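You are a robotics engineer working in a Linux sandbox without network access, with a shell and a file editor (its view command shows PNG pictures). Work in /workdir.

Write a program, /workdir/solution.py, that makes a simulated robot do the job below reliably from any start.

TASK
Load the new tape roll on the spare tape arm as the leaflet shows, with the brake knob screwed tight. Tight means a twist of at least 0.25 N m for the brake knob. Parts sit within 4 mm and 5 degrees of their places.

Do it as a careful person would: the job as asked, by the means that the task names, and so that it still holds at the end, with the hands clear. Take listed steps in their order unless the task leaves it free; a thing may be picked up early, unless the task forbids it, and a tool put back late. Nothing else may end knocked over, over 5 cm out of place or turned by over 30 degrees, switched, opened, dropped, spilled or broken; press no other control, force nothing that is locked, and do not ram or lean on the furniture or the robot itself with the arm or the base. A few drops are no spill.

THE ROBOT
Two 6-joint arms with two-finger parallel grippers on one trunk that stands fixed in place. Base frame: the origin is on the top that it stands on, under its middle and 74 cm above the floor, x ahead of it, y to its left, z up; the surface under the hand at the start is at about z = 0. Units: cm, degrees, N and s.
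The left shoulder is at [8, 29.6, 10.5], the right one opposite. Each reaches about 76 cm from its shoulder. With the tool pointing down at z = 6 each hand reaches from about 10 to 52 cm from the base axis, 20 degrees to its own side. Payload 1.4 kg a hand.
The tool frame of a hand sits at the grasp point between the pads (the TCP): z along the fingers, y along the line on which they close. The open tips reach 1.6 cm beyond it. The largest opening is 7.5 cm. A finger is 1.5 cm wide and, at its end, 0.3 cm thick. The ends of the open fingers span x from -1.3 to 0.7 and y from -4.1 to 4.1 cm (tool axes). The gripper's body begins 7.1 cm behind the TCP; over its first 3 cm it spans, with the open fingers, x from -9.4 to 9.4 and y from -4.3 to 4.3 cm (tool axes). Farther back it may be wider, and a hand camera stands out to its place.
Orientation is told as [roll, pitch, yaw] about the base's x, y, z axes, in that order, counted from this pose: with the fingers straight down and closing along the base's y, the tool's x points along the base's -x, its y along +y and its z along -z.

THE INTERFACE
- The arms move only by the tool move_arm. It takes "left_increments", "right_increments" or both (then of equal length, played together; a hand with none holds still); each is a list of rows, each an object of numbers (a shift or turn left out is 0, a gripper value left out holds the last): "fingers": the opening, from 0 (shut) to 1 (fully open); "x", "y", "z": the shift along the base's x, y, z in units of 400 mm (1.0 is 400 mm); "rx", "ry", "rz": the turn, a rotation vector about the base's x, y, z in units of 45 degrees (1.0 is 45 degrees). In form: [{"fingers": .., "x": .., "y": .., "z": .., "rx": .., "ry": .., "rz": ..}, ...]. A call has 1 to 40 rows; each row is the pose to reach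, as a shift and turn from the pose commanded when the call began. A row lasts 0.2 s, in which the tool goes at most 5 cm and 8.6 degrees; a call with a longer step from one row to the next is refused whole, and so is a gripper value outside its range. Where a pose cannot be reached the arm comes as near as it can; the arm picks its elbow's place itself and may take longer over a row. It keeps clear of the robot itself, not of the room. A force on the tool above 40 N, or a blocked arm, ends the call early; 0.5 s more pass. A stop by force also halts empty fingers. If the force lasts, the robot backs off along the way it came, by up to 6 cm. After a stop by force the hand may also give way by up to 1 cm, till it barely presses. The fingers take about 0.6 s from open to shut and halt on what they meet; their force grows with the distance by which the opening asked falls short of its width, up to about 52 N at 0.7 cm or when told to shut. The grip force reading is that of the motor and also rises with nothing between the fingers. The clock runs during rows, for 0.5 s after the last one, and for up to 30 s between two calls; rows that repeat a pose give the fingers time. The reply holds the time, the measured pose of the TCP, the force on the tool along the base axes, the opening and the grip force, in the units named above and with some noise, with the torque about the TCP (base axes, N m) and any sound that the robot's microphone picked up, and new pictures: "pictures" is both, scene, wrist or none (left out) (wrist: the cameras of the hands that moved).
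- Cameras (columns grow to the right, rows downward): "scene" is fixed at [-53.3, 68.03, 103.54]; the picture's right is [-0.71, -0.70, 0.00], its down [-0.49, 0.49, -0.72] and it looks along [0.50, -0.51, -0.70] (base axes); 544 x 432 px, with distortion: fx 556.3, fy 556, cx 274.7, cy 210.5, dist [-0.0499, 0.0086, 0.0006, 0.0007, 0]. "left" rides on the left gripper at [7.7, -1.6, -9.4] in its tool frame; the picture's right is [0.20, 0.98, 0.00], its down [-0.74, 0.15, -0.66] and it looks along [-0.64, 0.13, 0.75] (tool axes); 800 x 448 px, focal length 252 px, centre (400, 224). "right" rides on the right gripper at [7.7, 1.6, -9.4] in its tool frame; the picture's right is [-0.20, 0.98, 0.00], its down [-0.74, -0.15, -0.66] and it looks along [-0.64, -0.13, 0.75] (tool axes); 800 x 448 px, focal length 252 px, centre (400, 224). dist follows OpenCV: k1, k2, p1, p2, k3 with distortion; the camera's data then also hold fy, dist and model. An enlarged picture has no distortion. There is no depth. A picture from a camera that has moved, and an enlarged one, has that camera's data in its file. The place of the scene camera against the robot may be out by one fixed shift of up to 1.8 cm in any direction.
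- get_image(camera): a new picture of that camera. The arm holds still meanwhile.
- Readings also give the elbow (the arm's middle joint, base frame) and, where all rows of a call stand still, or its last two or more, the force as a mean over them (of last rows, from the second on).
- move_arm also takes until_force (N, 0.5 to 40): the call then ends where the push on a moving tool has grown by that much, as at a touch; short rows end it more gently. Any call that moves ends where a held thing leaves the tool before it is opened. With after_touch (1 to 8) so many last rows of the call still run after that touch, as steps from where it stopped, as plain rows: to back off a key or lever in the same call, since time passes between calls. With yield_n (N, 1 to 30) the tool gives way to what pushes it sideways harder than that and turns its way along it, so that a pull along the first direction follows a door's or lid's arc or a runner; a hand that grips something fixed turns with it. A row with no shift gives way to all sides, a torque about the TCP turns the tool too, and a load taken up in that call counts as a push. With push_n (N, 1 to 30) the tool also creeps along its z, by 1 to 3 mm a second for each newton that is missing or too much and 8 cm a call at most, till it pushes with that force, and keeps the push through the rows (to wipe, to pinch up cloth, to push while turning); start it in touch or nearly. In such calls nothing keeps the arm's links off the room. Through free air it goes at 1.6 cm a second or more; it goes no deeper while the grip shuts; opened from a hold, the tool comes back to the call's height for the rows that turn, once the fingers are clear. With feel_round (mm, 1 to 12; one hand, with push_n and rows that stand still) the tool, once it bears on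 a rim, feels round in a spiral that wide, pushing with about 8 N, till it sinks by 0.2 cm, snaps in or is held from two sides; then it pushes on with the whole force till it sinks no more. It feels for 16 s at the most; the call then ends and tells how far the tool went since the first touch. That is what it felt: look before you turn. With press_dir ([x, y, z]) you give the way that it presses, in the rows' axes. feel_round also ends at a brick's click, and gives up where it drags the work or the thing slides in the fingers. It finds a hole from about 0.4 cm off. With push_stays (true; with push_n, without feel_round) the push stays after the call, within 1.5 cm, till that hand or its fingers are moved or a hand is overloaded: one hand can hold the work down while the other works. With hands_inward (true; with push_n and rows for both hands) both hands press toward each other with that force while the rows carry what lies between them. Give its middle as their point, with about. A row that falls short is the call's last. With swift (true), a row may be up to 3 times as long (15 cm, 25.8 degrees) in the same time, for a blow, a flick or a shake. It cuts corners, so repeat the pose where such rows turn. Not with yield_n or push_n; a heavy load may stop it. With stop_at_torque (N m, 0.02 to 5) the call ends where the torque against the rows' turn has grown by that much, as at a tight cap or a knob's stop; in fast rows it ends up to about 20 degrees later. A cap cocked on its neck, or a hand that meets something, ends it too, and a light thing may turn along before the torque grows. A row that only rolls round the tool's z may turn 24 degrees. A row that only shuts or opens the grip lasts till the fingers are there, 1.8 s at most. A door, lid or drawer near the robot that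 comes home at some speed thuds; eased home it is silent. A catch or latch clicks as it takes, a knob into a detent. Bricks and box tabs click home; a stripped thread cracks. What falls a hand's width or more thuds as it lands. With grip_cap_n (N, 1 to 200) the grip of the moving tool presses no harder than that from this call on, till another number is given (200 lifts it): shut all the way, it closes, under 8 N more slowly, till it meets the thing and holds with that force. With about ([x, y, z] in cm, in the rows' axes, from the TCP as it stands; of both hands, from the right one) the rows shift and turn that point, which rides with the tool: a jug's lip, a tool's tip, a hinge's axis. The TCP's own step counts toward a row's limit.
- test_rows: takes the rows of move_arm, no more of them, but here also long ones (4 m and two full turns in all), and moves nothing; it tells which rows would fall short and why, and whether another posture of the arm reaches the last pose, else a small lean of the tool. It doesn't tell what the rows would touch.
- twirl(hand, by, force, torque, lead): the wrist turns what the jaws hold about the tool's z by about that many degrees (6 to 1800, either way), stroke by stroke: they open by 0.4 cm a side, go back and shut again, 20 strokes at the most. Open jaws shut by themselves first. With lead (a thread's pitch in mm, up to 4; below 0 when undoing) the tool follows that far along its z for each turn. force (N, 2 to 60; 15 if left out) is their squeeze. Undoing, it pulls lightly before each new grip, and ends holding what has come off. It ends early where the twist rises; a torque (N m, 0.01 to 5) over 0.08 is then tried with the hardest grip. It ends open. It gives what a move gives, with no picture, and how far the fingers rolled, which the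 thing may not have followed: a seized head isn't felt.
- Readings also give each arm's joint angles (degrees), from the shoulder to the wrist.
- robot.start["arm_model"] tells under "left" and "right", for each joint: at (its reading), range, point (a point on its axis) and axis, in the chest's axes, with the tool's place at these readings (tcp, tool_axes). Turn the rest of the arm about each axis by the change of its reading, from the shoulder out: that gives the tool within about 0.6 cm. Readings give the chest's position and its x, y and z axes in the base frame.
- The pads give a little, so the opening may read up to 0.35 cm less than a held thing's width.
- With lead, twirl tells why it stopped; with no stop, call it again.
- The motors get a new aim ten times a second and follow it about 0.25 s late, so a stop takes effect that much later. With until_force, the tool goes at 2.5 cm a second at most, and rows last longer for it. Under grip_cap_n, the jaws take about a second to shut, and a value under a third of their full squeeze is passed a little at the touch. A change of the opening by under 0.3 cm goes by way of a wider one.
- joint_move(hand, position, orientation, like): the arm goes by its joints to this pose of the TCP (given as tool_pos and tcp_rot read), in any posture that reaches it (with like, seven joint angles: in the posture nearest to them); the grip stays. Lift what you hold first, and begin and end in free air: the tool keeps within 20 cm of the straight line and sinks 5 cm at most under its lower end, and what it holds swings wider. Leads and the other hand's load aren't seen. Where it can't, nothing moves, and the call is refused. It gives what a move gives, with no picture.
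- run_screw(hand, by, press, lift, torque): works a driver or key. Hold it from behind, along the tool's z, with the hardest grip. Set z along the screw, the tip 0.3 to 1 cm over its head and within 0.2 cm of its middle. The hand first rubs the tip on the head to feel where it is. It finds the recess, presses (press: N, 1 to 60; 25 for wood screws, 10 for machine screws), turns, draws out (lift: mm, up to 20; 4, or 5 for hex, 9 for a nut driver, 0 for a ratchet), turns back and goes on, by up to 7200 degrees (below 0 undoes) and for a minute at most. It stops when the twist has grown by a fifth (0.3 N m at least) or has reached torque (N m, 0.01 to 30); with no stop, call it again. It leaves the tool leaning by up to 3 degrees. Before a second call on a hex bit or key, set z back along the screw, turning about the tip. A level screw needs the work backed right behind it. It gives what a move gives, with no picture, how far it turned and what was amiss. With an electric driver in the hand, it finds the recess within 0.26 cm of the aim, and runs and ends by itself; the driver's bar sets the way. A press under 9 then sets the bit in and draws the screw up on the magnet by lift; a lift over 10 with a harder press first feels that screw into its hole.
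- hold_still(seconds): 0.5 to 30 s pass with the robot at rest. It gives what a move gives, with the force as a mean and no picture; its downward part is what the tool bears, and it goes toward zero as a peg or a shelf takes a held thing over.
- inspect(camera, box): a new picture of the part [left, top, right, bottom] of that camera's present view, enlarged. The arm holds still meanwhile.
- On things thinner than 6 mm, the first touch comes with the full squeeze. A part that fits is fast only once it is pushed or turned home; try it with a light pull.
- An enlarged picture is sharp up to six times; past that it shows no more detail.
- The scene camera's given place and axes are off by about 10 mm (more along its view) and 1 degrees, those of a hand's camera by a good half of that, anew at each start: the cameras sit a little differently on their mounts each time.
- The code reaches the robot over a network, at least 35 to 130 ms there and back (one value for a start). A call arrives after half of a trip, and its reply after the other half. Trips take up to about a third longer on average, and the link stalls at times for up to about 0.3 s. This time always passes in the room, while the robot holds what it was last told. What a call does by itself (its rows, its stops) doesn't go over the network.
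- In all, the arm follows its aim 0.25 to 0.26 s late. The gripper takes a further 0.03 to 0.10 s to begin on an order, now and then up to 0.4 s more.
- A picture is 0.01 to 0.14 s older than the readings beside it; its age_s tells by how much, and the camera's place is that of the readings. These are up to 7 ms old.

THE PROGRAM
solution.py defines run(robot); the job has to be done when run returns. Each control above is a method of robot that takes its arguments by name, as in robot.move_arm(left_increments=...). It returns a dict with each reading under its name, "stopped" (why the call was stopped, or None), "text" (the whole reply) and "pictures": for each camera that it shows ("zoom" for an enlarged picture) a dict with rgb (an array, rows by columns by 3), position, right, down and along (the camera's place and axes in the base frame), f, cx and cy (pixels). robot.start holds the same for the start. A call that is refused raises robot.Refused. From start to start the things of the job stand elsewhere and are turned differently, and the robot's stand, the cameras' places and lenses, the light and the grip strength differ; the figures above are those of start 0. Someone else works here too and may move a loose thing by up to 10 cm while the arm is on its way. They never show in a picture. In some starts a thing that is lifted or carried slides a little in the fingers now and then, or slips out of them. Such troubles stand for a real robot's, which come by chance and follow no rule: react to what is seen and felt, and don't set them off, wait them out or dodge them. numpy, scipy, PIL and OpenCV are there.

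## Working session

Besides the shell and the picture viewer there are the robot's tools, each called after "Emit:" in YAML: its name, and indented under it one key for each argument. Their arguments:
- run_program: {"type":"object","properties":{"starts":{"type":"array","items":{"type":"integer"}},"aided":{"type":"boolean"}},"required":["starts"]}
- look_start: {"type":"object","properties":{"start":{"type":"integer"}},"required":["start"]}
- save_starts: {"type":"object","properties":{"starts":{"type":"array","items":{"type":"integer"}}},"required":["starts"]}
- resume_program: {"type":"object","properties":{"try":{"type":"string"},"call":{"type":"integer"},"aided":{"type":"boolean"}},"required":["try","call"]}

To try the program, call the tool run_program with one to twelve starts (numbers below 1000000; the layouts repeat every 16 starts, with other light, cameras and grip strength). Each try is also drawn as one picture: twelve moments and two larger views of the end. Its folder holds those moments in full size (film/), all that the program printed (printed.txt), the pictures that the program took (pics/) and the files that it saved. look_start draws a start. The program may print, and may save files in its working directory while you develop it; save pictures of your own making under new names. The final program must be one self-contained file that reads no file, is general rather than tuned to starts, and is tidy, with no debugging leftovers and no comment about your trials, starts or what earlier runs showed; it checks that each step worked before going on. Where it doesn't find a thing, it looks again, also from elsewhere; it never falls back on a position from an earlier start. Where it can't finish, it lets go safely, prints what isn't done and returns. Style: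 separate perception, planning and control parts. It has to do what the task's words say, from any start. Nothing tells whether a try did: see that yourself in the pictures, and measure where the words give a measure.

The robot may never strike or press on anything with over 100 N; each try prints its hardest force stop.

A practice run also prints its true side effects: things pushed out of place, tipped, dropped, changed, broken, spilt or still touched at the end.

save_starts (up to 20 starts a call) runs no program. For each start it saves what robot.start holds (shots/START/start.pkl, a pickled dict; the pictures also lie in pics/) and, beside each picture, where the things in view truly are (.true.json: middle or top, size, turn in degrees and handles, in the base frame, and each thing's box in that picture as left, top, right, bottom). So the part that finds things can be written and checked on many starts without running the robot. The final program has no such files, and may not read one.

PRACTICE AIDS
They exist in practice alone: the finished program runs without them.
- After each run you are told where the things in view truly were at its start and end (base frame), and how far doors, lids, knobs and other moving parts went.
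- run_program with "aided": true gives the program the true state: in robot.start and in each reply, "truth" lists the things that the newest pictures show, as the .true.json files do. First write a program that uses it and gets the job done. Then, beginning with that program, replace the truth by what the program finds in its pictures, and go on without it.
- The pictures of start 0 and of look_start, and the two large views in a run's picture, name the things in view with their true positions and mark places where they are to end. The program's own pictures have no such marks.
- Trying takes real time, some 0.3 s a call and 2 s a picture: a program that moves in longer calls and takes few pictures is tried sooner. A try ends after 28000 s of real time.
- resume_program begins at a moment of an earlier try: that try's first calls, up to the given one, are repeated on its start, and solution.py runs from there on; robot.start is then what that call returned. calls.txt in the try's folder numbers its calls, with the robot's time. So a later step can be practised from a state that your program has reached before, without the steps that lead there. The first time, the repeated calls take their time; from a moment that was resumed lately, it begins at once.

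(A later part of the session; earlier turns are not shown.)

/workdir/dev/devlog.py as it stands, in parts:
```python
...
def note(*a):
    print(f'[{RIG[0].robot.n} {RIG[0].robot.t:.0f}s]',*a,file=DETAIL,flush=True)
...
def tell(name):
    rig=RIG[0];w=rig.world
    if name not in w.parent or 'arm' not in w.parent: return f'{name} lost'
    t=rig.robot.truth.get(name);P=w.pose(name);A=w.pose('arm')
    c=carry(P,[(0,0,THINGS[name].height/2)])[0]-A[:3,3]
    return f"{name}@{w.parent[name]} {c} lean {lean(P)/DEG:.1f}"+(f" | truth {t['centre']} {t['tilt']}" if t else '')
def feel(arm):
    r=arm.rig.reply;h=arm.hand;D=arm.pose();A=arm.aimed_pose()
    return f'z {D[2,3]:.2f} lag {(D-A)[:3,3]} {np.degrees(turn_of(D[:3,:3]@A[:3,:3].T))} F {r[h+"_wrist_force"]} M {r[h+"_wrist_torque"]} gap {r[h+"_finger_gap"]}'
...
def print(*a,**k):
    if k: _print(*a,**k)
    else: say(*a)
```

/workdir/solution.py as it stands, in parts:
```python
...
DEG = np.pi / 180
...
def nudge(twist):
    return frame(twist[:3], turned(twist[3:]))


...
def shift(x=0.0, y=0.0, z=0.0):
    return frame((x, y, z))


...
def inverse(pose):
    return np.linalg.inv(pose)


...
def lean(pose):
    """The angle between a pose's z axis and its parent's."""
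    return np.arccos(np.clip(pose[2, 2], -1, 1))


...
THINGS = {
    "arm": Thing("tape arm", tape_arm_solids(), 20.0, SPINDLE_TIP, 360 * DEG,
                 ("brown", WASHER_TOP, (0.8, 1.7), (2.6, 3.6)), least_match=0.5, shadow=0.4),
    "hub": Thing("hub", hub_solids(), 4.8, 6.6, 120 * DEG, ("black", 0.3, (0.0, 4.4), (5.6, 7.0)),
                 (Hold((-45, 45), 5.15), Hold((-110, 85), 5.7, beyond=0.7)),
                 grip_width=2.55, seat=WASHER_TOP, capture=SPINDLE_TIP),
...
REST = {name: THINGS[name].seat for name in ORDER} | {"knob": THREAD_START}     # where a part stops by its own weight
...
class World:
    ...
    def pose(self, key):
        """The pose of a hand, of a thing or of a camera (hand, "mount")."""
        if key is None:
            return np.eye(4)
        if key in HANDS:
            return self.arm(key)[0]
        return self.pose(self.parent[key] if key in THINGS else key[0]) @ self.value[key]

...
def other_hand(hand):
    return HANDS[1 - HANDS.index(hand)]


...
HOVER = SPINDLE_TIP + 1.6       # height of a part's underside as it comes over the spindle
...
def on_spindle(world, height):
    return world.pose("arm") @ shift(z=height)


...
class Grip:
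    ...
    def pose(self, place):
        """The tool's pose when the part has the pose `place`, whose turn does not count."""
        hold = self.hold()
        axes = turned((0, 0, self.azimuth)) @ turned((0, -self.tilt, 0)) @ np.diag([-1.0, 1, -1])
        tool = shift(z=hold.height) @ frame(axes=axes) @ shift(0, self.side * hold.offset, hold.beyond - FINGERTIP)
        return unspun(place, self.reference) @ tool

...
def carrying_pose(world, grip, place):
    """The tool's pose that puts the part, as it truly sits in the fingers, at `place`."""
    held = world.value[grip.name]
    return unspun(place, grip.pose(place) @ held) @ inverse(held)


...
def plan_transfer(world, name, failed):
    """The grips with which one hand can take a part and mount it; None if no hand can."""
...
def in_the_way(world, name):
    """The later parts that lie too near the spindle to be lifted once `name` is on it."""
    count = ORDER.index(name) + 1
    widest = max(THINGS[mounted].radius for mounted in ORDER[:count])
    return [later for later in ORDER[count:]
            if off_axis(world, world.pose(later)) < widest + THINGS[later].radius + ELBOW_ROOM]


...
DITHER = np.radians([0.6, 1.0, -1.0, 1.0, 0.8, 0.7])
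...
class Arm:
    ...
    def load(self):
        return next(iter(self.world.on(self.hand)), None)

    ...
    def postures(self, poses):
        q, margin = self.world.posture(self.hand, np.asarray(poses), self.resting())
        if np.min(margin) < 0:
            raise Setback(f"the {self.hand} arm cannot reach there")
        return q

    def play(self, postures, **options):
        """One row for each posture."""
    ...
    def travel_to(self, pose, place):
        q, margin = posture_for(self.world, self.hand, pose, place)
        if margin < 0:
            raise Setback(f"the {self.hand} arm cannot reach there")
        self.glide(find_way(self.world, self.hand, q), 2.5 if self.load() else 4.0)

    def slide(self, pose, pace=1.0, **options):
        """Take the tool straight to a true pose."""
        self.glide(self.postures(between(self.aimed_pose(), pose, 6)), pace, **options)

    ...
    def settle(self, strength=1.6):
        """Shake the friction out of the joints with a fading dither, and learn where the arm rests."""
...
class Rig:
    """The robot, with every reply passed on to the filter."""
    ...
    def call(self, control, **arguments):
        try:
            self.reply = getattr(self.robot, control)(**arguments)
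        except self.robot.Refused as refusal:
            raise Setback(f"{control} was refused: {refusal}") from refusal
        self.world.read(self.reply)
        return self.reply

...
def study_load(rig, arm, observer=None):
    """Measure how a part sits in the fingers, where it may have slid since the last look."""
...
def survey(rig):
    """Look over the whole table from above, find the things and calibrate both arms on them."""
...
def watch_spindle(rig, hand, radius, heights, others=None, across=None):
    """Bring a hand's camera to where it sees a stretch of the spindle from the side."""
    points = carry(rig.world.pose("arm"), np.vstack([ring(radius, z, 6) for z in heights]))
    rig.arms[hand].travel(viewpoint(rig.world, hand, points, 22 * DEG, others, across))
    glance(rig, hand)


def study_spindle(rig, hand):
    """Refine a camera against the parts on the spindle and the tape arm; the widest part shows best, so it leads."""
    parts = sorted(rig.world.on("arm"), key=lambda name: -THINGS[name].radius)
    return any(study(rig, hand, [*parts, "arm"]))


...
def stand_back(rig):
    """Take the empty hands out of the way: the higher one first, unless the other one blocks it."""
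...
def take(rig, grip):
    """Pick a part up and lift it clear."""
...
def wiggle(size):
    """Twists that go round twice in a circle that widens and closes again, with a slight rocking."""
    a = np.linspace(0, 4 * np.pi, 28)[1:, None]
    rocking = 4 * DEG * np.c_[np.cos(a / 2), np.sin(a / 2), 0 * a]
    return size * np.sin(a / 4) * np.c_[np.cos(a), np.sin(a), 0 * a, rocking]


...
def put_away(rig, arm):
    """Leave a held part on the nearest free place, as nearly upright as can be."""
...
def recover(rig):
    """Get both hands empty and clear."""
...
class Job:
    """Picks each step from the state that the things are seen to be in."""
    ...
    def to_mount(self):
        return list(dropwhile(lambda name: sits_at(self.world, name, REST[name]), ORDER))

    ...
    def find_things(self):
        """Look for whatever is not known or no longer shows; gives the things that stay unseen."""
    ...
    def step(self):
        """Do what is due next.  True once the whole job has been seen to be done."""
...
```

```bash
cd /workdir && cat src/e_control.py src/f_looking.py
```

```text
# ======================================================================================
# Control: moving the arms and taking pictures
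# ======================================================================================

DITHER = np.radians([0.6, 1.0, -1.0, 1.0, 0.8, 0.7])
STIFFNESS = np.array([8000, 8000, 8000, 1200, 1200, 1200])      # of the joints, in N cm per radian


class Stopped(Setback):
    """The robot ended a move early."""


class Arm:
    """Drives one arm through postures (as its motors read them) and keeps track of its command."""

    def __init__(self, rig, hand):
        self.rig, self.world, self.hand = rig, rig.world, hand
        self.chain = self.world.chain[hand]
        self.aim = self.world.q[hand].copy()    # the posture it is told to have
        self.sag = np.zeros(6)                  # what a load adds to that
        self.opening = FULL_GAP

    def load(self):
        return next(iter(self.world.on(self.hand)), None)

    def pose(self):
        """Where the tool truly is."""
        return self.world.pose(self.hand)

    def resting(self):
        """The posture it would come to if its joints had no friction."""
        return self.aim + self.sag

    def aimed_pose(self):
        return self.world.arm(self.hand, self.resting())[0]

    def droop(self, postures):
        """By how much the weight of the load should bend the joints."""
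        name = self.load()
        if not name:
            return 0.0
        tool, points, axes = self.chain.forward(postures)
        levers = THINGS[name].middle(tool @ self.world.value[name])[..., None, :] - points
        return -THINGS[name].weight * np.cross(axes, levers)[..., 2] / STIFFNESS

    def postures(self, poses):
        q, margin = self.world.posture(self.hand, np.asarray(poses), self.resting())
        if np.min(margin) < 0:
            raise Setback(f"the {self.hand} arm cannot reach there")
        return q

    def play(self, postures, **options):
        """One row for each posture."""
        for first in range(0, len(postures), 40):
            goals = np.asarray(postures[first:first + 40])
            aims = goals - self.sag - self.droop(goals) + self.droop(self.resting())
            start, poses = self.chain.forward(self.aim)[0], self.chain.forward(aims)[0]
            steps = np.c_[(poses - start)[:, :3, 3] / 40, turn_of(poses[:, :3, :3] @ start[:3, :3].T) / (45 * DEG)]
            rows = [dict(zip(("x", "y", "z", "rx", "ry", "rz"), step), fingers=self.opening / FULL_GAP)
                    for step in steps.tolist()]
            reply = self.rig.call("move_arm", **{self.hand + "_increments": rows}, **options)
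            cut_short = reply["stopped"] or "out of reach" in reply["text"]
            self.aim, self.sag = self.world.q[self.hand].copy() if cut_short else aims[-1], goals[-1] - aims[-1]
            self.rig.check_loads()
            if cut_short:
                raise Stopped(f"the {self.hand} arm stopped: {reply['stopped'] or 'out of reach'}")

    def glide(self, postures, pace=3.5, **options):
        """Through the postures by joint moves, at `pace` cm a row at most, easing in and out."""
        corners = [self.resting(), *postures]
        dense = np.vstack([corners[0], *(np.linspace(a, b, 31)[1:] for a, b in zip(corners, corners[1:]))])
        poses = self.chain.forward(dense)[0]
        swing = length(turn_of(poses[1:, :3, :3] @ np.swapaxes(poses[:-1, :3, :3], 1, 2)))
        way = np.maximum(length(np.diff(poses[:, :3, 3], axis=0)), swing / (1.9 * DEG))
        rows = np.r_[0, np.cumsum(way / pace + 1e-9)]
        speed = np.minimum(np.arange(1, int(rows[-1]) + 4), 3.0)
        progress = np.cumsum(np.minimum(speed, speed[::-1]) if len(speed) > 5 else np.ones(len(speed)))
        self.play(np.array([np.interp(progress / progress[-1] * rows[-1], rows, column) for column in dense.T]).T,
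                  **options)

    def travel(self, goal):
        if np.abs(goal - self.resting()).max() > 3 * DEG:
            self.glide(find_way(self.world, self.hand, goal), 2.5 if self.load() else 4.0)

    def travel_to(self, pose, place):
        q, margin = posture_for(self.world, self.hand, pose, place)
        if margin < 0:
            raise Setback(f"the {self.hand} arm cannot reach there")
        self.glide(find_way(self.world, self.hand, q), 2.5 if self.load() else 4.0)

    def slide(self, pose, pace=1.0, **options):
        """Take the tool straight to a true pose."""
        self.glide(self.postures(between(self.aimed_pose(), pose, 6)), pace, **options)

    def withdraw(self, pose):
        """Take the tool straight toward a true pose, as far as the arm reaches."""
        q, margin = self.world.posture(self.hand, between(self.aimed_pose(), pose, 12), self.resting())
        reachable = q[np.minimum.accumulate(margin) > 0]
        if len(reachable):
            self.glide(reachable, 1.0)

    def settle(self, strength=1.6):
        """Shake the friction out of the joints with a fading dither, and learn where the arm rests."""
        fade = strength * np.r_[np.linspace(1, 0, 9) * (-1) ** np.arange(9), 0]
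        self.play(self.resting() + fade[:, None] * DITHER)
        if self.load():
            self.sag = self.world.q[self.hand] - self.aim
        else:
            self.aim, self.sag = self.world.q[self.hand].copy(), np.zeros(6)

    def relax(self):
        """Aim at where the arm is, so that it neither bears nor presses."""
        self.sag = np.zeros(6)
        self.glide([self.world.q[self.hand]])

    def set_fingers(self, opening):
        self.opening = opening
        self.play([self.resting()] * 5)

    def grips(self, name):
        return abs(self.world.gap[self.hand] - THINGS[name].grip_width) < 0.6


class Rig:
    """The robot, with every reply passed on to the filter."""

    def __init__(self, robot):
        self.robot, self.reply = robot, robot.start
        self.world = World(robot.start)
        self.arms = {hand: Arm(self, hand) for hand in HANDS}
        self.tints = {hand: [] for hand in HANDS}
        self.misses = Counter()     # how many views in a row did not show a loose part where it should be

    def call(self, control, **arguments):
        try:
            self.reply = getattr(self.robot, control)(**arguments)
        except self.robot.Refused as refusal:
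            raise Setback(f"{control} was refused: {refusal}") from refusal
        self.world.read(self.reply)
        return self.reply

    def check_loads(self):
        for arm in self.arms.values():
            name = arm.load()
            if name and self.world.gap[arm.hand] < THINGS[name].grip_width - 1.2:
                self.world.lose(name)
                arm.aim, arm.sag = self.world.q[arm.hand].copy(), np.zeros(6)
                raise Setback(f"the {THINGS[name].title} slipped out of the fingers")

    def tint(self, hand):
        return np.median(self.tints[hand], axis=0) if self.tints[hand] else 1.0

    def wide_view(self, hand, learn_tint=False):
        picture = self.robot.get_image(camera=hand)["pictures"][hand]
        tint = table_tint(self.world, View(hand, picture, self.reply)) if learn_tint else None
        if tint is not None:
            self.tints[hand].append(tint)
        return View(hand, picture, self.reply, self.tint(hand))

    def close_view(self, hand, points):
        """An enlarged picture of some points; None if the camera does not face them."""
        whole = View(hand, self.robot.start["pictures"][hand], self.reply)
        seen = carry(inverse(self.world.pose(whole.camera)), points)
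        pixels = whole.project(seen[seen[:, 2] > 3])
        if not whole.inside(pixels).any():
            return None
        low, high = np.clip([pixels.min(0), pixels.max(0)], 0, whole.size)
        half = whole.size / 2 * np.clip(((high - low + 12) / whole.size).max(), 1 / 6, 1)
        middle = np.clip((low + high) / 2, half, whole.size - half)
        reply = self.robot.inspect(camera=hand, box=np.r_[middle - half, middle + half].round().astype(int).tolist())
        return View(hand, reply["pictures"]["zoom"], self.reply, self.tint(hand))


# ======================================================================================
# The job: looking
# ======================================================================================

def extent(world, name, margin=0.6):
    """Points that enclose a thing (of the tape arm: its spindle and what lies round its foot)."""
    thing = THINGS[name]
    if name == "arm":
        local = np.vstack([ring(4.0 + margin, 0, 8), ring(margin, SPINDLE_TIP + margin, 4)])
    else:
        local = np.vstack([ring(thing.radius + margin, z, 12) for z in (-margin, thing.height + margin)])
    return carry(world.pose(name), local)


def study(rig, hand, names, any_turn=False):
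    """Enlarge some things in a hand's camera and refine them; tells for each what `track` found."""
    view = rig.close_view(hand, np.vstack([extent(rig.world, name) for name in names]))
    return [view and track(rig.world, view, name, any_turn) for name in names]


def study_load(rig, arm, observer=None):
    """Measure how a part sits in the fingers, where it may have slid since the last look."""
    world, name = rig.world, arm.load()
    pads = inverse(world.value[name]) @ shift(z=FINGERTIP / 2)
    for allowance in (1, 4):
        world.loosen(name, allowance * SLIDE, pads)
        if any([study(rig, hand, [name], any_turn=allowance > 1)[0] for hand in (arm.hand, observer) if hand]):
            return
    arm.set_fingers(0)
    raise Setback(f"the {THINGS[name].title} does not show in the fingers")


def glance(rig, hand, learn_tint=False):
    """Check what is known against a wide view, and find anew what has been moved on the table."""
    world, view = rig.world, rig.wide_view(hand, learn_tint)
    track(world, view, hand)
    for name, quality in [(name, track(world, view, name)) for name in world.parent]:
        if quality:
            rig.misses[name] = 0
        elif quality == 0 and name in world.on(None):
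            before = world.save()
            if not world.stands(name) or locate(world, [view], [name]):
                world.restore(before)
                rig.misses[name] += 1
    view.slopes.clear()
    return view


def raise_hands(rig):
    """Draw low hands back and up before anything is known of what stands about."""
    low = [arm for arm in rig.arms.values() if arm.pose()[2, 3] < SPINDLE_TIP + 6]
    for arm in low:
        arm.slide(shift(-6, 0, 8) @ arm.aimed_pose() @ nudge(np.r_[0, 0, 0, 0, -15 * DEG, 0]), 2.0)
    for arm in low:
        arm.glide([RAISED], 4.0)


def tour(rig, postures):
    """Take each arm through some postures; yields its hand at each of them."""
    for hand, arm in rig.arms.items():
        for posture in postures:
            arm.travel(posture)
            yield hand
        arm.travel(WATCH)


def survey(rig):
    """Look over the whole table from above, find the things and calibrate both arms on them."""
    world = rig.world
    raise_hands(rig)
    views = [glance(rig, hand, learn_tint=True) for hand in tour(rig, SURVEY)]
    locate(world, views, ("roll", "disc", "arm", "hub", "knob"))
    calibrate(world, views)
    world.read(rig.reply)


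def examine(rig, name, places, postures):
    """Look closely, from many sides, at places where a part may lie."""
    reach = (THINGS[name].size + 2) * np.vstack([np.eye(3), -np.eye(3)])
    close_views = [[rig.close_view(hand, place + reach) for place in places] for hand in tour(rig, postures)]
    for place, views in zip(places, zip(*close_views)):
        if name not in rig.world.parent and any(views):
            locate_fallen(rig.world, [view for view in views if view], name, place)


def search(rig, name):
    """Look for a lost thing all over the table; if it does not show, again from elsewhere."""
    world, views = rig.world, []
    world.lose(name)
    rig.misses[name] = 0
    for postures in (SURVEY, SURVEY_AGAIN):
        views += [glance(rig, hand) for hand in tour(rig, postures)]
        if name == "arm":
            locate(world, views, [name])
        elif places := likely_places(world, views, name)[:3]:
            world.read(rig.reply)
            examine(rig, name, places, postures)
        world.read(rig.reply)
        if name in world.parent:
            return


def watch_spindle(rig, hand, radius, heights, others=None, across=None):
    """Bring a hand's camera to where it sees a stretch of the spindle from the side."""
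    points = carry(rig.world.pose("arm"), np.vstack([ring(radius, z, 6) for z in heights]))
    rig.arms[hand].travel(viewpoint(rig.world, hand, points, 22 * DEG, others, across))
    glance(rig, hand)


def study_spindle(rig, hand):
    """Refine a camera against the parts on the spindle and the tape arm; the widest part shows best, so it leads."""
    parts = sorted(rig.world.on("arm"), key=lambda name: -THINGS[name].radius)
    return any(study(rig, hand, [*parts, "arm"]))


def measure_seat(rig, name, hands):
    """Measure a part that was let go on the spindle."""
    world = rig.world
    for allowance in (1, 3):
        world.loosen(name, allowance * ON_SPINDLE)
        if any([study(rig, hand, [name], any_turn=True)[0] for hand in hands]):
            return
    world.lose(name)
    raise Setback(f"the {THINGS[name].title} does not show on the spindle")


def study_stack(rig):
    """Look at the loaded spindle from the side and measure once more the parts that show there."""
    world = rig.world
    hand = min(HANDS, key=lambda hand: off_axis(world, frame(world.arm(hand)[1][0])))
    watch_spindle(rig, hand, THINGS["disc"].radius, (WASHER_TOP, SPINDLE_TIP))
    study_spindle(rig, hand)
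    for name in ORDER[1:]:
        world.loosen(name, ON_SPINDLE / 2)
        study(rig, hand, [name], any_turn=True)


def sits_at(world, name, height):
    """Whether a part is on the spindle, upright, and no higher than `height`."""
    if world.parent.get(name) != "arm":
        return False
    pose = world.value[name]
    return length(pose[:2, 3]) < 0.35 and pose[2, 3] < height + 0.3 and lean(pose) < 3.5 * DEG
```

```bash
cd /workdir && cat src/b_models.py && cat dev/devlog.py && cat dev/mstat.py && ls runs | tail -15
```

```text
# ======================================================================================
# Models: the things of the job and the robot's own body
# ======================================================================================

TABLE = (150, 138, 115)     # colours are RGB, in a light that gives the table this one
BLACK, RED, ORANGE, CREAM, CARD = (30, 29, 26), (140, 25, 22), (200, 125, 20), (175, 155, 100), (125, 120, 110)
BROWN, SLATE, PLATE, STEEL, BRASS = (105, 55, 35), (72, 77, 72), (135, 133, 120), (140, 132, 115), (150, 115, 50)
FINGER_GREY = (55, 50, 45)

WASHER_TOP, SHOULDER, SPINDLE_TIP = 3.1, 9.6, 12.2      # heights on the tape arm's spindle
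THREAD_START, THREAD_PITCH = 11.05, 0.125               # where the loose knob comes to rest; its way per turn


@dataclass
class Hold:
    """Where the fingertips go on a part, for a range of tilts of the tool against the part's axis."""
    tilts: tuple            # degrees; 0 is from the top, 180 from the underside
    height: float           # of a point on the axis
    beyond: float = 0.0     # past that point, along the fingers
    offset: float = 0.0     # from the axis, along the closing line


@dataclass
class Thing:
    """A thing stands on its frame's xy plane; its z axis is the one the spindle runs along."""
    title: str
    solids: list
    radius: float               # of the whole thing
    height: float
    period: float               # the turn after which it looks the same (0: it is round)
    patch: tuple                # its mark from above: hue, height, ring of that hue, ring free of it
    holds: tuple = ()
    grip_width: float = 0.0
    seat: float = 0.0           # the height at which it ends up on the tape arm
    capture: float = 0.0        # the height of its underside when it first meets what guides it
    aim: float = 0.13           # how far off the spindle's axis it may be at that height
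    weight: float = 0.0         # N, where it is enough to bend an arm
    least_match: float = 0.55   # the share of its outline that must show for it to count as seen
    shadow: float = -1.0        # below this height its outline is lost in its own shadow

    @cached_property
    def size(self):
        """The radius of a ball that encloses it."""
        return np.hypot(self.radius, self.height / 2)

    @cached_property
    def skeleton(self):
        """Points along all its edges."""
        return np.vstack([solid.edges(np.zeros(3), 0.7)[0] for solid in self.solids])

    def middle(self, pose):
        return (pose @ shift(z=self.height / 2))[..., :3, 3]

    def span(self, pose):
        """The heights of its lowest and highest points at a pose."""
        heights = carry(pose, self.skeleton)[:, 2]
        return heights.min(), heights.max()


def hub_solids():
    profile = ((1.0, 0.3), (3.73, 0.3), (3.73, 3.85), (3.33, 4.85), (1.0, 4.85))
    rib = [(r, y, z) for r, z in profile for y in (-0.29, 0.29)]
    return [Tube(4.78, 0, 0.3, BLACK), Tube(1.29, 0.3, 6.57, BLACK, bore=0.62, bevel=0.1),
            *(Hull(carry(spin(k * 120 * DEG), rib), BLACK) for k in range(3))]


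def roll_solids():
    return [Tube(8.1, 0.06, 4.74, CREAM, bore=4.15), Tube(4.15, 0.04, 4.76, CARD, bore=3.82),
            *(Tube(8.03, z, z + 0.06, ORANGE, bore=4.15, bevel=0.05) for z in (0, 4.74))]


def disc_solids():
    return [Tube(5.2, 0, 0.4, RED, bore=1.4, bevel=0.06), Tube(2.1, 0.4, 2.0, RED, bore=1.4, bevel=0.06)]


def knob_solids():
    a = np.radians([-18, -10, -3.5, 3.5, 10, 18])
    lobe = np.vstack([(2.14 + 0.28 * np.cos(6 * a))[:, None] * np.c_[np.cos(a), np.sin(a), 0 * a], (1, 0, 0)])
    return [Tube(1.9, 0, 0.85, BLACK, bevel=0.12), Tube(1.88, 0.85, 2.35, BLACK, bore=0.68, bevel=0.15),
            Tube(0.68, 0.85, 2.35, BRASS),
            *(prism(carry(spin(k * 60 * DEG), lobe), 0.82, 2.38, BLACK, 0.35) for k in range(6))]


def tape_arm_solids():
    bar = [*(ring(2.12, 0, 14, 90 * DEG, 270 * DEG) - (0.35, 0, 0)), (19.3, 2.1), (19.3, -2.1), (20, 1.4), (20, -1.4)]
    return [box((-2.9, 7.15), (-2.9, 2.9), (0, 2), SLATE, 0.2), box((7.15, 16.9), (-5.4, 5.4), (0, 2), SLATE, 0.2),
            prism(bar, 2, 2.75, SLATE), prism(bar, 2.75, 2.8, PLATE), Tube(2.0, 2.8, WASHER_TOP, BROWN, bevel=0.04),
            Tube(0.6, WASHER_TOP, SHOULDER, STEEL, bevel=0.1), Tube(0.4, SHOULDER, SPINDLE_TIP, STEEL, bevel=0.25)]


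THINGS = {
    "arm": Thing("tape arm", tape_arm_solids(), 20.0, SPINDLE_TIP, 360 * DEG,
                 ("brown", WASHER_TOP, (0.8, 1.7), (2.6, 3.6)), least_match=0.5, shadow=0.4),
    "hub": Thing("hub", hub_solids(), 4.8, 6.6, 120 * DEG, ("black", 0.3, (0.0, 4.4), (5.6, 7.0)),
                 (Hold((-45, 45), 5.15), Hold((-110, 85), 5.7, beyond=0.7)),
                 grip_width=2.55, seat=WASHER_TOP, capture=SPINDLE_TIP),
    "roll": Thing("tape roll", roll_solids(), 8.1, 4.8, 0.0, ("orange", 4.8, (4.6, 7.5), (9.0, 10.5)),
                  (Hold((-45, 45), 2.0, offset=5.95),),
                  grip_width=4.4, seat=WASHER_TOP + 0.4, capture=WASHER_TOP + 4.8, aim=0.25, weight=7.7),
    "disc": Thing("keeper disc", disc_solids(), 5.2, 2.0, 0.0, ("red", 0.4, (2.0, 4.7), (5.9, 7.2)),
                  (Hold((-60, 45), 0.75),),
                  grip_width=4.1, seat=WASHER_TOP + 5.2, capture=WASHER_TOP + 6.6, aim=0.09),
    "knob": Thing("brake knob", knob_solids(), 2.4, 2.35, 60 * DEG, ("black", 2.35, (1.05, 1.7), (3.2, 4.4)),
                  (Hold((-45, 45), 0.7), Hold((-125, 125), 1.6, beyond=1.2), Hold((-180, 180), 1.15, beyond=0.6)),
                  grip_width=4.55, seat=WASHER_TOP + 7.2, capture=SPINDLE_TIP, aim=0.1),
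}
ORDER = ("hub", "roll", "disc", "knob")
REST = {name: THINGS[name].seat for name in ORDER} | {"knob": THREAD_START}     # where a part stops by its own weight

FULL_GAP, FINGERTIP = 7.5, 1.6      # the widest opening; how far the tips reach beyond the grasp point
# Sections of a finger along the tool's z: z, near edge, far edge, pad face, back.
FINGER = np.array([(1.6, 0.54, -0.53, 0.0, 0.29), (0.3, 0.56, -1.93, 0.06, 0.5), (-1.14, 0.59, -3.13, 0.125, 0.73),
                   (-3.2, 0.62, -4.9, 0.22, 1.555), (-4.99, 0.65, -6.33, 0.3, 2.27), (-6.1, 0.65, -8.5, 0.35, 2.3)])
FINGERS = {side: [Hull([(x, side * y, z) for z, near, far, pad, back in FINGER[k:k + 2]
                        for x, y in ((near, pad), (near, back), (far, pad), (far, pad + 0.25))], FINGER_GREY)
                  for k in range(len(FINGER) - 1)] for side in (1, -1)}
PALM = box((-9.4, 1.0), (-6.6, 6.6), (-10.5, -5.8))
# What a hand, however far it is open, may hide from its own camera.
HAND_SHADE = Hull([*product((1.2, -1), (-4.6, 4.6), (2.2,)), *product((1.5, -9.4), (-7, 7), (-5, -10.5))])
# Balls (x, y, z, radius) that fill a finger, and the rest of the hand, in the tool's frame.
FINGER_BALLS = np.array([(0, 0.15, 1.2, 0.45), (0, 0.25, 0.3, 0.6), (-1.1, 0.25, 0.3, 0.6), (-0.2, 0.4, -1.1, 0.8),
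                         (-2.1, 0.3, -1.1, 0.8), (-0.5, 0.8, -2.9, 1.15), (-3.3, 0.5, -2.9, 1.1),
                         (-0.7, 1.2, -4.9, 1.45), (-3.5, 1.1, -5, 1.4), (-6.6, 1.1, -5.8, 1.5)])
HAND_BALLS = np.array([*((x, y, -8.3, 2.2) for x, y in product((-1, -4.4, -7.8), (-2.9, 0, 2.9))),
                       (-4.4, 0, -12.5, 3.4), (-4.4, 0, -17, 3.4), (2.5, 0, -13.5, 1.8), (8.3, 0, -10.2, 3.3)])
# Balls that fill the post between the arms, in the base frame.
MAST_BALLS = np.array([(-2, 0, 2, 5.5), (-2, 0, 8, 4.5), *((-2 - 0.3 * k, 0, 8 + k, 4) for k in range(5, 50, 5))])

# Balls along the links: from one joint toward another, the share of that way, the radius.
LINKS = [(0, 0, 0, 5.0), (0, 1, 1, 5.0), *((1, 2, s, 3.8) for s in (0.25, 0.5, 0.75)), (1, 2, 1, 5.0),
         *((2, 3, s, 4.2) for s in (0.25, 0.5, 0.75)), (2, 3, 1, 4.5), (3, 4, 1, 4.3), (4, 5, 1, 3.8)]
ARM_BALLS = len(LINKS) - 2                      # those of the wrist come after them
BULKY_BALLS = len(LINKS) + len(HAND_BALLS)      # those of the fingers come after them
ALL_BALLS = BULKY_BALLS + 2 * len(FINGER_BALLS)


def robot_balls(tool, joints, gap):
    """Balls that fill an arm, from its foot to its fingers, for poses of its tool and joints."""
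    own = np.vstack([HAND_BALLS, *((FINGER_BALLS + (0, gap / 2, 0, 0)) * (1, side, 1, 1) for side in (1, -1))])
    centres = np.stack([joints[..., a, :] * (1 - s) + joints[..., b, :] * s for a, b, s, _ in LINKS], -2)
    return (np.concatenate([centres, carry(tool, own[:, :3])], -2),
            np.r_[[radius for *_, radius in LINKS], own[:, 3]])


import pickle,time,sys,traceback,copy
np.set_printoptions(precision=2,suppress=True,linewidth=200)
class Log:
    def __init__(s,robot):
        s.r=robot;s.start=robot.start;s.Refused=robot.Refused;s.f=open('log.pkl','wb');s.n=0;s.truth={};s.put('start',{},robot.start);s.t=0
    def put(s,n,k,r):
        r=dict(r);r['pictures']={c:dict(p,rgb=cv2.imencode('.jpg',p['rgb'][...,::-1],[cv2.IMWRITE_JPEG_QUALITY,98,cv2.IMWRITE_JPEG_SAMPLING_FACTOR,cv2.IMWRITE_JPEG_SAMPLING_FACTOR_444])[1],bgr=True) for c,p in r.get('pictures',{}).items()}
        for t in r.get('truth') or []: s.truth[t['name'].split()[-1]]=t
        pickle.dump((n,k,r),s.f);s.f.flush()
    def __getattr__(s,n):
        if n.startswith('__'): raise AttributeError(n)
        def f(**k):
            r=getattr(s.r,n)(**k);s.n+=1;s.put(n,k,r);s.t=r.get('time_s',s.t)
            odd=[l for l in r['text'].split('\n') if not l.startswith(('head pan','left_','right_','time_s','chest','left joints','right joints'))]
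            if odd and n not in('inspect','get_image'): note('!',odd)
            return r
        return f
DETAIL=open('detail.txt','w')
def note(*a):
    print(f'[{RIG[0].robot.n} {RIG[0].robot.t:.0f}s]',*a,file=DETAIL,flush=True)
_print=print
def say(*a):
    _print(f'[{RIG[0].robot.n}]',*a);note('**',*a)
_track,_match=track,match_outline
VIEWS=open('views.pkl','wb');LAST=[];STATES=open('states.pkl','wb')
def match_outline(w,v,k,*a):
    m=_match(w,v,k,*a);LAST.append(m);return m
def track(w,v,key,*a,**k):
    LAST.clear();r=_track(w,v,key,*a,**k);ms=[m for m in LAST if m]
    if ms:
        m=max(ms,key=lambda m:m.quality)
        if RIG[0].robot.n>23 and key not in HANDS: note(f'      {v.hand} x{v.focal/251.6:.1f} {key} {bool(r)} n{m.count} q{m.quality:.2f}',m.twist[:3],np.degrees(m.twist[3:]))
        pickle.dump(dict(n=RIG[0].robot.n,hand=v.hand,key=key,ok=r,q_=m.quality,value=w.value,parent=w.parent,q=w.q,gap=w.gap,tint=RIG[0].tint(v.hand),focal=v.focal),VIEWS);VIEWS.flush()
    return r
RIG=[]
_Rig=Rig
def Rig(robot):
    RIG.append(_Rig(Log(robot)));return RIG[0]
def tell(name):
    rig=RIG[0];w=rig.world
    if name not in w.parent or 'arm' not in w.parent: return f'{name} lost'
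    t=rig.robot.truth.get(name);P=w.pose(name);A=w.pose('arm')
    c=carry(P,[(0,0,THINGS[name].height/2)])[0]-A[:3,3]
    return f"{name}@{w.parent[name]} {c} lean {lean(P)/DEG:.1f}"+(f" | truth {t['centre']} {t['tilt']}" if t else '')
def feel(arm):
    r=arm.rig.reply;h=arm.hand;D=arm.pose();A=arm.aimed_pose()
    return f'z {D[2,3]:.2f} lag {(D-A)[:3,3]} {np.degrees(turn_of(D[:3,:3]@A[:3,:3].T))} F {r[h+"_wrist_force"]} M {r[h+"_wrist_torque"]} gap {r[h+"_finger_gap"]}'
def snapshot(tag):
    rig=RIG[0];w=rig.world
    pickle.dump(dict(n=rig.robot.n,tag=tag,w=(w.value,w.parent,w.covariance,w.q,w.gap),tints=rig.tints,reply=dict(rig.reply,pictures={}),arms={h:(a.aim,a.sag,a.opening) for h,a in rig.arms.items()}),STATES);STATES.flush()
def short(x):
    if isinstance(x,Grip): return f'<{x.name} {x.hand} t{x.tilt/DEG:.0f} s{x.side} a{x.azimuth/DEG:.0f}>'
    if isinstance(x,np.ndarray) and x.shape==(4,4): return f'{x[:3,3]} l{lean(x)/DEG:.0f}'
    if isinstance(x,Arm): return x.hand
    return str(x) if isinstance(x,(str,int,float,bool)) else ''
def traced(f,owner=None):
    def g(*a,**k):
        name=next((x.name if isinstance(x,Grip) else x for x in a if isinstance(x,Grip) or isinstance(x,str) and x in THINGS),None)
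        if name is None: name=next((x.load() for x in a if isinstance(x,Arm)),None)
        if f.__name__ in('fit','tighten','recover','search','rescue','put_away'): snapshot(f.__name__)
        note('>',f.__name__,*map(short,a))
        try: r=f(*a,**k)
        except Setback as e: note('X',f.__name__,e);raise
        if owner: note('<',f.__name__,short(r),'twist %.2f'%a[0].twist(),feel(a[0].arm),tell('knob'))
        else: note('<',f.__name__,short(r),tell(name) if name else '')
        return r
    return g
for _n in 'tighten unscrew study_stack lay_down recover search take reach_for put_down mount line_up lower let_go study_load measure_seat put_away'.split(): globals()[_n]=traced(globals()[_n])
for _n in 'fit rescue set_aside'.split(): setattr(Job,_n,traced(getattr(Job,_n)))
for _n in 'stroke measure pull_tight undo'.split(): setattr(Screwing,_n,traced(getattr(Screwing,_n),True))
_slide=Arm.slide
def slide(s,*a,**k):
    _slide(s,*a,**k)
    if s.load(): note('    slide',feel(s))
Arm.slide=slide
_survey=survey
def survey(rig):
    _survey(rig)
    for n in THINGS: note(tell(n))
    if 'arm' in rig.world.parent: note('spindle',rig.world.pose('arm')[:3,3],heading(rig.world.pose('arm'))/DEG)
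_lf=locate_fallen
FALLEN=open('fallen.pkl','wb')
def locate_fallen(w,views,name,place):
    pickle.dump(dict(w=(w.value,w.parent,w.covariance,w.q,w.gap),name=name,place=place,truth=RIG[0].robot.truth.get(name),views=[dict(vars(v),rgb=cv2.imencode('.png',np.clip(v.rgb*.7,0,255).astype(np.uint8))[1],slopes={},reply=dict(v.reply,pictures={})) for v in views]),FALLEN);FALLEN.flush()
    note('> locate_fallen',name,place,len(views));_lf(w,views,name,place);note('< locate_fallen',tell(name))
def print(*a,**k):
    if k: _print(*a,**k)
    else: say(*a)
import glob,re,sys,collections
rows=collections.defaultdict(list)
for d in sorted(sum((glob.glob(f'/workdir/runs/{p}*') for p in sys.argv[1:]),[])):
    try: L=open(d+'/detail.txt').read().split('\n')
    except FileNotFoundError: continue
    cur=None
    for i,l in enumerate(L):
        m=re.search(r'> mount  <(\w+)',l)
        if m: cur=[m[1],[],d[-11:]];rows[m[1]].append(cur)
        if cur and '< line_up' in l:
            v=[float(x) for x in re.search(r'@\w+ \[([^\]]*)\]',l)[1].split()];miss=(v[0]**2+v[1]**2)**.5
            j=next(k for k in range(i,len(L)) if '< lower' in L[k] or 'X lower' in L[k])
            cur[1].append(f"{miss:.2f}/{sum('> study_load' in x for x in L[i:j])}")
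        if re.search(r'[<X] mount',l): cur=None
for k,v in rows.items(): print(k,len(v),' | '.join(','.join(c[1]) for c in v))
028_start112
028_start113
028_start114
028_start115
028_start116
028_start117
028_start118
028_start119
028_start120
028_start121
028_start122
028_start123
029_start105
029_start112
029_start115
```

```bash
cd /workdir && grep -l feel_round -r dev tmp/*.py tmp/src* 2>/dev/null; grep -l feel_round runs/*/calls.txt 2>/dev/null | head; cat dev/wig.py; cat tmp/wig.json; ls dev; cat build.py; cat dev/show.sh
```

```text
def variant(off,tilt,inphase=True,turns=2):
    def w(size):
        k=size/0.35;USED.append(k)
        a=np.linspace(0,2*turns*np.pi,28)[1:,None]
        rock=tilt*DEG*(np.c_[-np.sin(a),np.cos(a),0*a] if inphase else np.c_[np.cos(a/2),np.sin(a/2),0*a])
        return k*np.sin(a/2/turns)*np.c_[off*np.cos(a),off*np.sin(a),0*a,rock]
    return w
USED=[]
def run(robot):
    global wiggle
    import json
    NAME,V=json.load(open('/workdir/tmp/wig.json'))
    rig=Rig(robot);survey(rig);job=Job(rig);w=rig.world;rng=np.random.default_rng(int(abs(robot.start['left_tool_pos'][0]*1e4)))
    while job.to_mount()[0]!=NAME or not plan_transfer(w,NAME,[]) or in_the_way(w,NAME):
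        try: job.step();stand_back(rig)
        except Setback as e: print(e);recover(rig)
    while True:
        try: a,grip=plan_transfer(w,NAME,[]);take(rig,a);break
        except Setback as e: print(e);recover(rig);job.find_things()
    arm,obs,thing,rest=rig.arms[grip.hand],other_hand(grip.hand),THINGS[NAME],REST[NAME]
    arm.travel_to(carrying_pose(w,grip,on_spindle(w,HOVER)),w.pose('arm'));arm.settle()
    way=arm.postures([carrying_pose(w,grip,on_spindle(w,z)) for z in (HOVER,rest)])
    watch_spindle(rig,obs,min(thing.radius,5),(thing.seat,HOVER+.7*thing.height),way,(w.pose('arm')-w.pose((grip.hand,'mount')))[:3,3])
    study_load(rig,arm,obs);res={}
    for i in range(6):
        ang=rng.uniform(0,6.3);e=(0.2,0.3)[i%2]*(2 if NAME!='disc' else 1);d=shift(e*np.cos(ang),e*np.sin(ang))
        for k,v in V.items():
            wiggle=variant(*v);USED.clear()
            arm.slide(carrying_pose(w,grip,d@on_spindle(w,thing.capture+.6)));arm.settle(1.2);study_spindle(rig,obs);study_load(rig,arm,obs)
            held=w.value[NAME]
            ok=lower(rig,grip,d@on_spindle(w,rest),min(.35*(thing.capture-rest),.9))
            arm.slide(carrying_pose(w,grip,on_spindle(w,thing.capture+1.2)),.5);arm.settle();study_load(rig,arm,obs)
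            res.setdefault(k,[]).append(f"{len(USED) if ok else 'X'}({lean(inverse(held)@w.value[NAME])/DEG:.0f})")
    for k,v in res.items(): print(k,*v)
    put_away(rig,arm);stand_back(rig)
["disc",{"old":[0.35,1.4,false],"B":[0.3,4],"C":[0.15,6],"D":[-0.25,4]}]
__pycache__
ba.py
base.py
bench.py
core.py
devlog.py
dims.py
drops.py
dropset.py
edit.py
errfit.py
errfit2.py
errmodel.py
exp1_body.py
exp2_body.py
fal.py
fing.py
fing2.py
measure.py
measure2.py
mock.py
mock1.py
mstat.py
raw.py
refit.py
replay.py
resume.py
resume0.py
settip.sh
show.sh
st.py
t_cal.py
t_det.py
t_fallen.py
t_fing.py
t_plan.py
tip.py
vcat.py
viz.py
wig.py
import glob,sys,os
os.chdir('/workdir')
src=''.join(open(f).read() for f in sorted(glob.glob('src/*.py'))).rstrip()+'\n'
open('dev/core.py','w').write(src)
if len(sys.argv)>1:
    open('solution.py','w').write(src if sys.argv[1]=='final' else src+''.join('\n'+open(f'dev/{n}.py').read() for n in sys.argv[1:]))
#!/bin/bash
# show.sh RUN FROM TO [all]
awk -v a=$2 -v b=$3 '{n=substr($1,2)+0; if(n>=a&&n<=b)print}' /workdir/runs/$1/detail.txt | ( if [ -z "$4" ]; then grep -v "^\[[0-9]* [0-9]*s\]       " | grep -v "slide z"; else cat; fi ) | cut -c1-${W:-190}
```

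```bash
cd /workdir && python dev/mstat.py 028 025 024 023 022; grep -n "mount  <disc" runs/028_start1*/detail.txt | head -20
```

```text
hub 29 0.06/0 | 0.08/0 | 0.08/0 | 0.11/0 | 0.11/0 | 0.07/0 | 0.10/0 | 0.06/0 | 0.13/0 | 0.08/0 | 0.10/0 | 0.16/0 | 0.03/1 | 0.03/0 | 0.12/3,0.06/0 | 0.06/0 | 0.08/0 | 0.04/0 | 0.10/0 | 0.08/0 | 0.08/0 | 0.15/0 |  | 0.20/0 | 0.04/0 | 0.10/0 | 0.04/0 | 0.11/0 | 0.14/0
roll 29 0.06/0 | 0.14/0 | 0.05/0 | 0.02/0 | 0.19/0 | 0.12/0 | 0.14/0 | 0.11/0 | 0.03/0 | 0.23/0 | 0.24/0 | 0.04/0 | 0.11/0 | 0.15/0 | 0.15/0 | 0.05/0 | 0.16/0 | 0.10/0 | 0.23/0 | 0.03/0 | 0.12/0 | 0.18/0 | 0.07/0 | 0.07/0 | 0.18/0 | 0.12/0 | 0.08/0 | 0.10/0 | 0.23/0
disc 25 0.05/0 | 0.05/2 | 0.05/0 | 0.05/0 | 0.09/1 | 0.04/0 | 0.09/0 | 0.09/0 | 0.08/1 | 0.05/1 | 0.12/3,0.13/3,0.06/0 | 0.03/3,0.07/0 | 0.08/0 | 0.14/3,0.13/3,0.07/3,0.13/0 | 0.04/0 | 0.03/0 | 0.08/3,0.08/0 | 0.02/0 | 0.10/3,0.05/0 | 0.04/0 | 0.06/0 | 0.02/0 | 0.11/1 | 0.07/3,0.03/0 | 0.04/0
knob 20 0.11/0 | 0.04/0 | 0.04/0 | 0.07/0 | 0.03/1 | 0.02/0 | 0.12/0 | 0.04/1 | 0.10/0 | 0.06/0 | 0.06/0 | 0.04/0 | 0.09/0 | 0.08/0 | 0.07/0 | 0.11/0 | 0.12/0 | 0.08/1 | 0.06/0 | 0.11/0
runs/028_start112/detail.txt:128:[126 252s] > mount  <disc right t20 s1 a63>
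runs/028_start113/detail.txt:169:[159 320s] > mount  <disc right t20 s1 a19>
runs/028_start114/detail.txt:133:[131 252s] > mount  <disc left t20 s1 a-37>
runs/028_start115/detail.txt:129:[125 278s] > mount  <disc right t20 s1 a58>
runs/028_start116/detail.txt:165:[154 311s] > mount  <disc left t20 s1 a-48>
runs/028_start117/detail.txt:173:[160 319s] > mount  <disc right t20 s1 a38>
runs/028_start118/detail.txt:236:[209 375s] > mount  <disc right t20 s1 a50>
runs/028_start119/detail.txt:181:[167 309s] > mount  <disc right t20 s1 a21>
runs/028_start120/detail.txt:139:[131 252s] > mount  <disc right t20 s1 a53>
runs/028_start121/detail.txt:123:[126 245s] > mount  <disc right t20 s1 a51>
runs/028_start122/detail.txt:152:[143 286s] > mount  <disc left t20 s1 a-38>
runs/028_start123/detail.txt:172:[153 327s] > mount  <disc right t20 s1 a-10>
```

```bash
cd /workdir && cat > dev/feel.py <<'EOF'

def lower2(rig,grip,place,slack,kind):
    world, arm = rig.world, rig.arms[grip.hand]
    def height(): return (world.pose(grip.name) - place)[2, 3]
    aim, wiggles = height(), 0
    while True:
        before, aim = height(), aim - 0.7
        arm.slide(carrying_pose(world, grip, shift(z=aim) @ place), 0.4)
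        if height() < -1.0: return False,wiggles
        if before - height() > 0.25 or height() - aim < 0.8: continue
        if height() > slack: study_load(rig, arm)
        if height() < slack or wiggles == 2: return height() < slack,wiggles
        wiggles += 1
        if kind[0]=='feel':
            t=rig.robot.t
            r=rig.call('move_arm',**{arm.hand+'_increments':[dict(fingers=0)]*2},push_n=kind[1],feel_round=kind[2]*wiggles,press_dir=[0,0,-1])
            note('FEEL',r['stopped'],rig.robot.t-t,height(),feel(arm))
            arm.aim,arm.sag=world.q[arm.hand].copy(),np.zeros(6)
            aim=height()
        elif kind[0]=='dither':
            # light contact, shaking joints, round a small circle
            a=np.linspace(0,2*np.pi,24)
            k=kind[2]*wiggles
            q=arm.postures([carrying_pose(world,grip,shift(z=height()-kind[3])@place@shift(k*np.sin(x/2)*np.cos(2*x),k*np.sin(x/2)*np.sin(2*x))) for x in a])
            fade=kind[1]*np.minimum(1,np.linspace(4,0,24))*(-1)**np.arange(24)
            arm.play(q+fade[:,None]*DITHER)
            note('DITHER',height(),feel(arm))
            aim=height()
        else:
            arm.play(arm.postures([carrying_pose(world, grip, shift(z=aim) @ place @ nudge(twist)) for twist in wiggle(0.35 * wiggles)]))
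            aim = min(aim + 0.7, height())
def run(robot):
    import json
    NAME,V=json.load(open('/workdir/tmp/feel.json'))
    rig=Rig(robot);survey(rig);job=Job(rig);w=rig.world;rng=np.random.default_rng(int(abs(robot.start['left_tool_pos'][0]*1e4)))
    while job.to_mount()[0]!=NAME or not plan_transfer(w,NAME,[]) or in_the_way(w,NAME):
        try: job.step();stand_back(rig)
        except Setback as e: print(e);recover(rig)
    while True:
        try: a,grip=plan_transfer(w,NAME,[]);take(rig,a);break
        except Setback as e: print(e);recover(rig);job.find_things()
    arm,obs,thing,rest=rig.arms[grip.hand],other_hand(grip.hand),THINGS[NAME],REST[NAME]
    arm.travel_to(carrying_pose(w,grip,on_spindle(w,HOVER)),w.pose('arm'));arm.settle()
    way=arm.postures([carrying_pose(w,grip,on_spindle(w,z)) for z in (HOVER,rest)])
    watch_spindle(rig,obs,min(thing.radius,5),(thing.seat,HOVER+.7*thing.height),way,(w.pose('arm')-w.pose((grip.hand,'mount')))[:3,3])
    study_load(rig,arm,obs);res={}
    try:
      for i in range(6):
        ang=rng.uniform(0,6.3);e=(0.2,0.3)[i%2]*(2 if NAME!='disc' else 1);d=shift(e*np.cos(ang),e*np.sin(ang))
        for k,v in V.items():
            arm.slide(carrying_pose(w,grip,d@on_spindle(w,thing.capture+.6)));arm.settle(1.2);study_spindle(rig,obs);study_load(rig,arm,obs)
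            held=w.value[NAME];note('VARIANT',k)
            ok,n=lower2(rig,grip,d@on_spindle(w,rest),min(.35*(thing.capture-rest),.9),v)
            note('RESULT',ok,n,tell(NAME))
            arm.slide(carrying_pose(w,grip,on_spindle(w,thing.capture+1.2)),.5);arm.settle();study_load(rig,arm,obs)
            res.setdefault(k,[]).append(f"{n if ok else 'X'}({lean(inverse(held)@w.value[NAME])/DEG:.0f})")
    finally:
      for k,v in res.items(): print(k,*v)
    put_away(rig,arm);stand_back(rig)
EOF
echo '["disc",{"old":["old"],"feel":["feel",6,4],"d1":["dither",1.2,0.2,0.4],"d2":["dither",1.8,0.2,0.4]}]' > tmp/feel.json
cp solution.py tmp/solution_pre030.py; python build.py devlog feel
```

```text
(no output)
```

Emit:
run_program:
  starts: [105,112,115]
  aided: true

```text
start 105: the program ran to its end; ended at 987 s after 573 calls; force stops 0; side effects: none; picture: runs/030_start105/film.png
truly, at the start (base frame, cm): ribbed roll hub middle [19.5, -21.8, 3.3], turned 108.0 degrees; new sealer tape roll middle [34.9, 39.5, 2.4], turned -119.0 degrees; keeper disc middle [37.2, -45.1, 1.0], turned -164.0 degrees; brake knob middle [16.7, 6.3, 1.2], turned -134.0 degrees; leaflet middle [59.7, 30.1, 13.3], turned -91.0 degrees
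truly, at the end (base frame, cm): ribbed roll hub middle [31.1, 0.0, 6.4], turned -178.0 degrees; new sealer tape roll middle [31.1, 0.0, 5.9], turned -177.0 degrees; keeper disc middle [21.3, -19.8, 1.0], turned -159.0 degrees; brake knob middle [16.7, 6.3, 1.2], turned -134.0 degrees; leaflet middle [59.7, 30.1, 13.3], turned -91.0 degrees
[26] something has been moved
[558] old X(0) X(0) 1(0) 0(1) 0(0) 0(1)
[558] feel X(1) X(2) 0(1) 0(1) X(1) 0(1)
[558] d1 1(0) X(0) 1(0) 1(1) X(0) 0(1)
[558] d2 X(0) X(0) 1(0) 1(1) 0(1) 0(1)

start 112: the program ran to its end; ended at 955 s after 543 calls; force stops 0; side effects: none; picture: runs/030_start112/film.png
truly, at the start (base frame, cm): ribbed roll hub middle [21.0, -14.2, 3.3], turned 172.0 degrees; new sealer tape roll middle [22.4, 35.8, 2.4], turned 163.0 degrees; keeper disc middle [23.9, -43.0, 1.0], turned 48.0 degrees; brake knob middle [28.4, 10.7, 1.2], turned 16.0 degrees; leaflet middle [49.2, 14.8, 13.3], turned -87.0 degrees
truly, at the end (base frame, cm): ribbed roll hub middle [21.0, 0.0, 6.4], turned 165.0 degrees; new sealer tape roll middle [21.0, -0.1, 5.9], turned 55.0 degrees; keeper disc middle [29.9, -19.7, 1.0], turned 125.0 degrees; brake knob middle [28.4, 10.7, 1.2], turned 16.0 degrees; leaflet middle [49.2, 14.8, 13.3], turned -87.0 degrees
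[527] old 0(0) 0(0) X(0) X(0) 0(0) X(0)
[527] feel 0(0) 0(0) X(1) X(2) 0(0) X(3)
[527] d1 1(0) 0(0) 1(0) 1(0) 0(0) 0(0)
[527] d2 0(0) 0(0) 0(0) X(0) X(0) X(0)

start 115: the program crashed; ended at 1164 s after 609 calls; force stops 0; side effects: none; picture: runs/030_start115/film.png
truly, at the start (base frame, cm): ribbed roll hub middle [46.9, -30.4, 3.3], turned 31.0 degrees; new sealer tape roll middle [38.4, 24.5, 2.4], turned -43.0 degrees; keeper disc middle [12.4, 9.7, 1.0], turned 121.0 degrees; brake knob middle [20.4, -14.9, 1.2], turned -130.0 degrees; leaflet middle [63.4, 38.9, 13.3], turned -90.0 degrees
truly, at the end (base frame, cm): ribbed roll hub middle [31.0, 10.0, 6.4], turned 91.0 degrees; new sealer tape roll middle [31.1, 10.1, 5.9], turned -99.0 degrees; keeper disc middle [14.5, -5.4, 1.0], turned 79.0 degrees; brake knob middle [20.4, -14.9, 1.2], turned -130.0 degrees; leaflet middle [63.4, 38.9, 13.3], turned -90.0 degrees
[595] old X(0) X(0) X(0) X(0) X(0) 0(1)
[595] feel X(1) X(2) X(3) X(3) X(4) X(1)
[595] d1 X(0) X(0) X(0) X(0) X(0) X(0)
[595] d2 X(0) X(0) X(0) 0(0) X(0) X(0)
Traceback (most recent call last):
  File "solution.py", line 2467, in run
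    put_away(rig,arm);stand_back(rig)
    ~~~~~~~~^^^^^^^^^
  File "solution.py", line 2381, in g
    try: r=f(*a,**k)
           ~^^^^^^^^
  File "solution.py", line 2168, in put_away
    put_down(rig, *plan_set_down(world, name))
    ~~~~~~~~^^^^^^^^^^^^^^^^^^^^^^^^^^^^^^^^^^
  File "solution.py", line 2381, in g
    try: r=f(*a,**k)
           ~^^^^^^^^
  File "solution.py", line 1978, in put_down
    raise Setback(f"the {THINGS[name].title} does not stand where it was put")
<run_path>.Setback: the keeper disc does not stand where it was put
```

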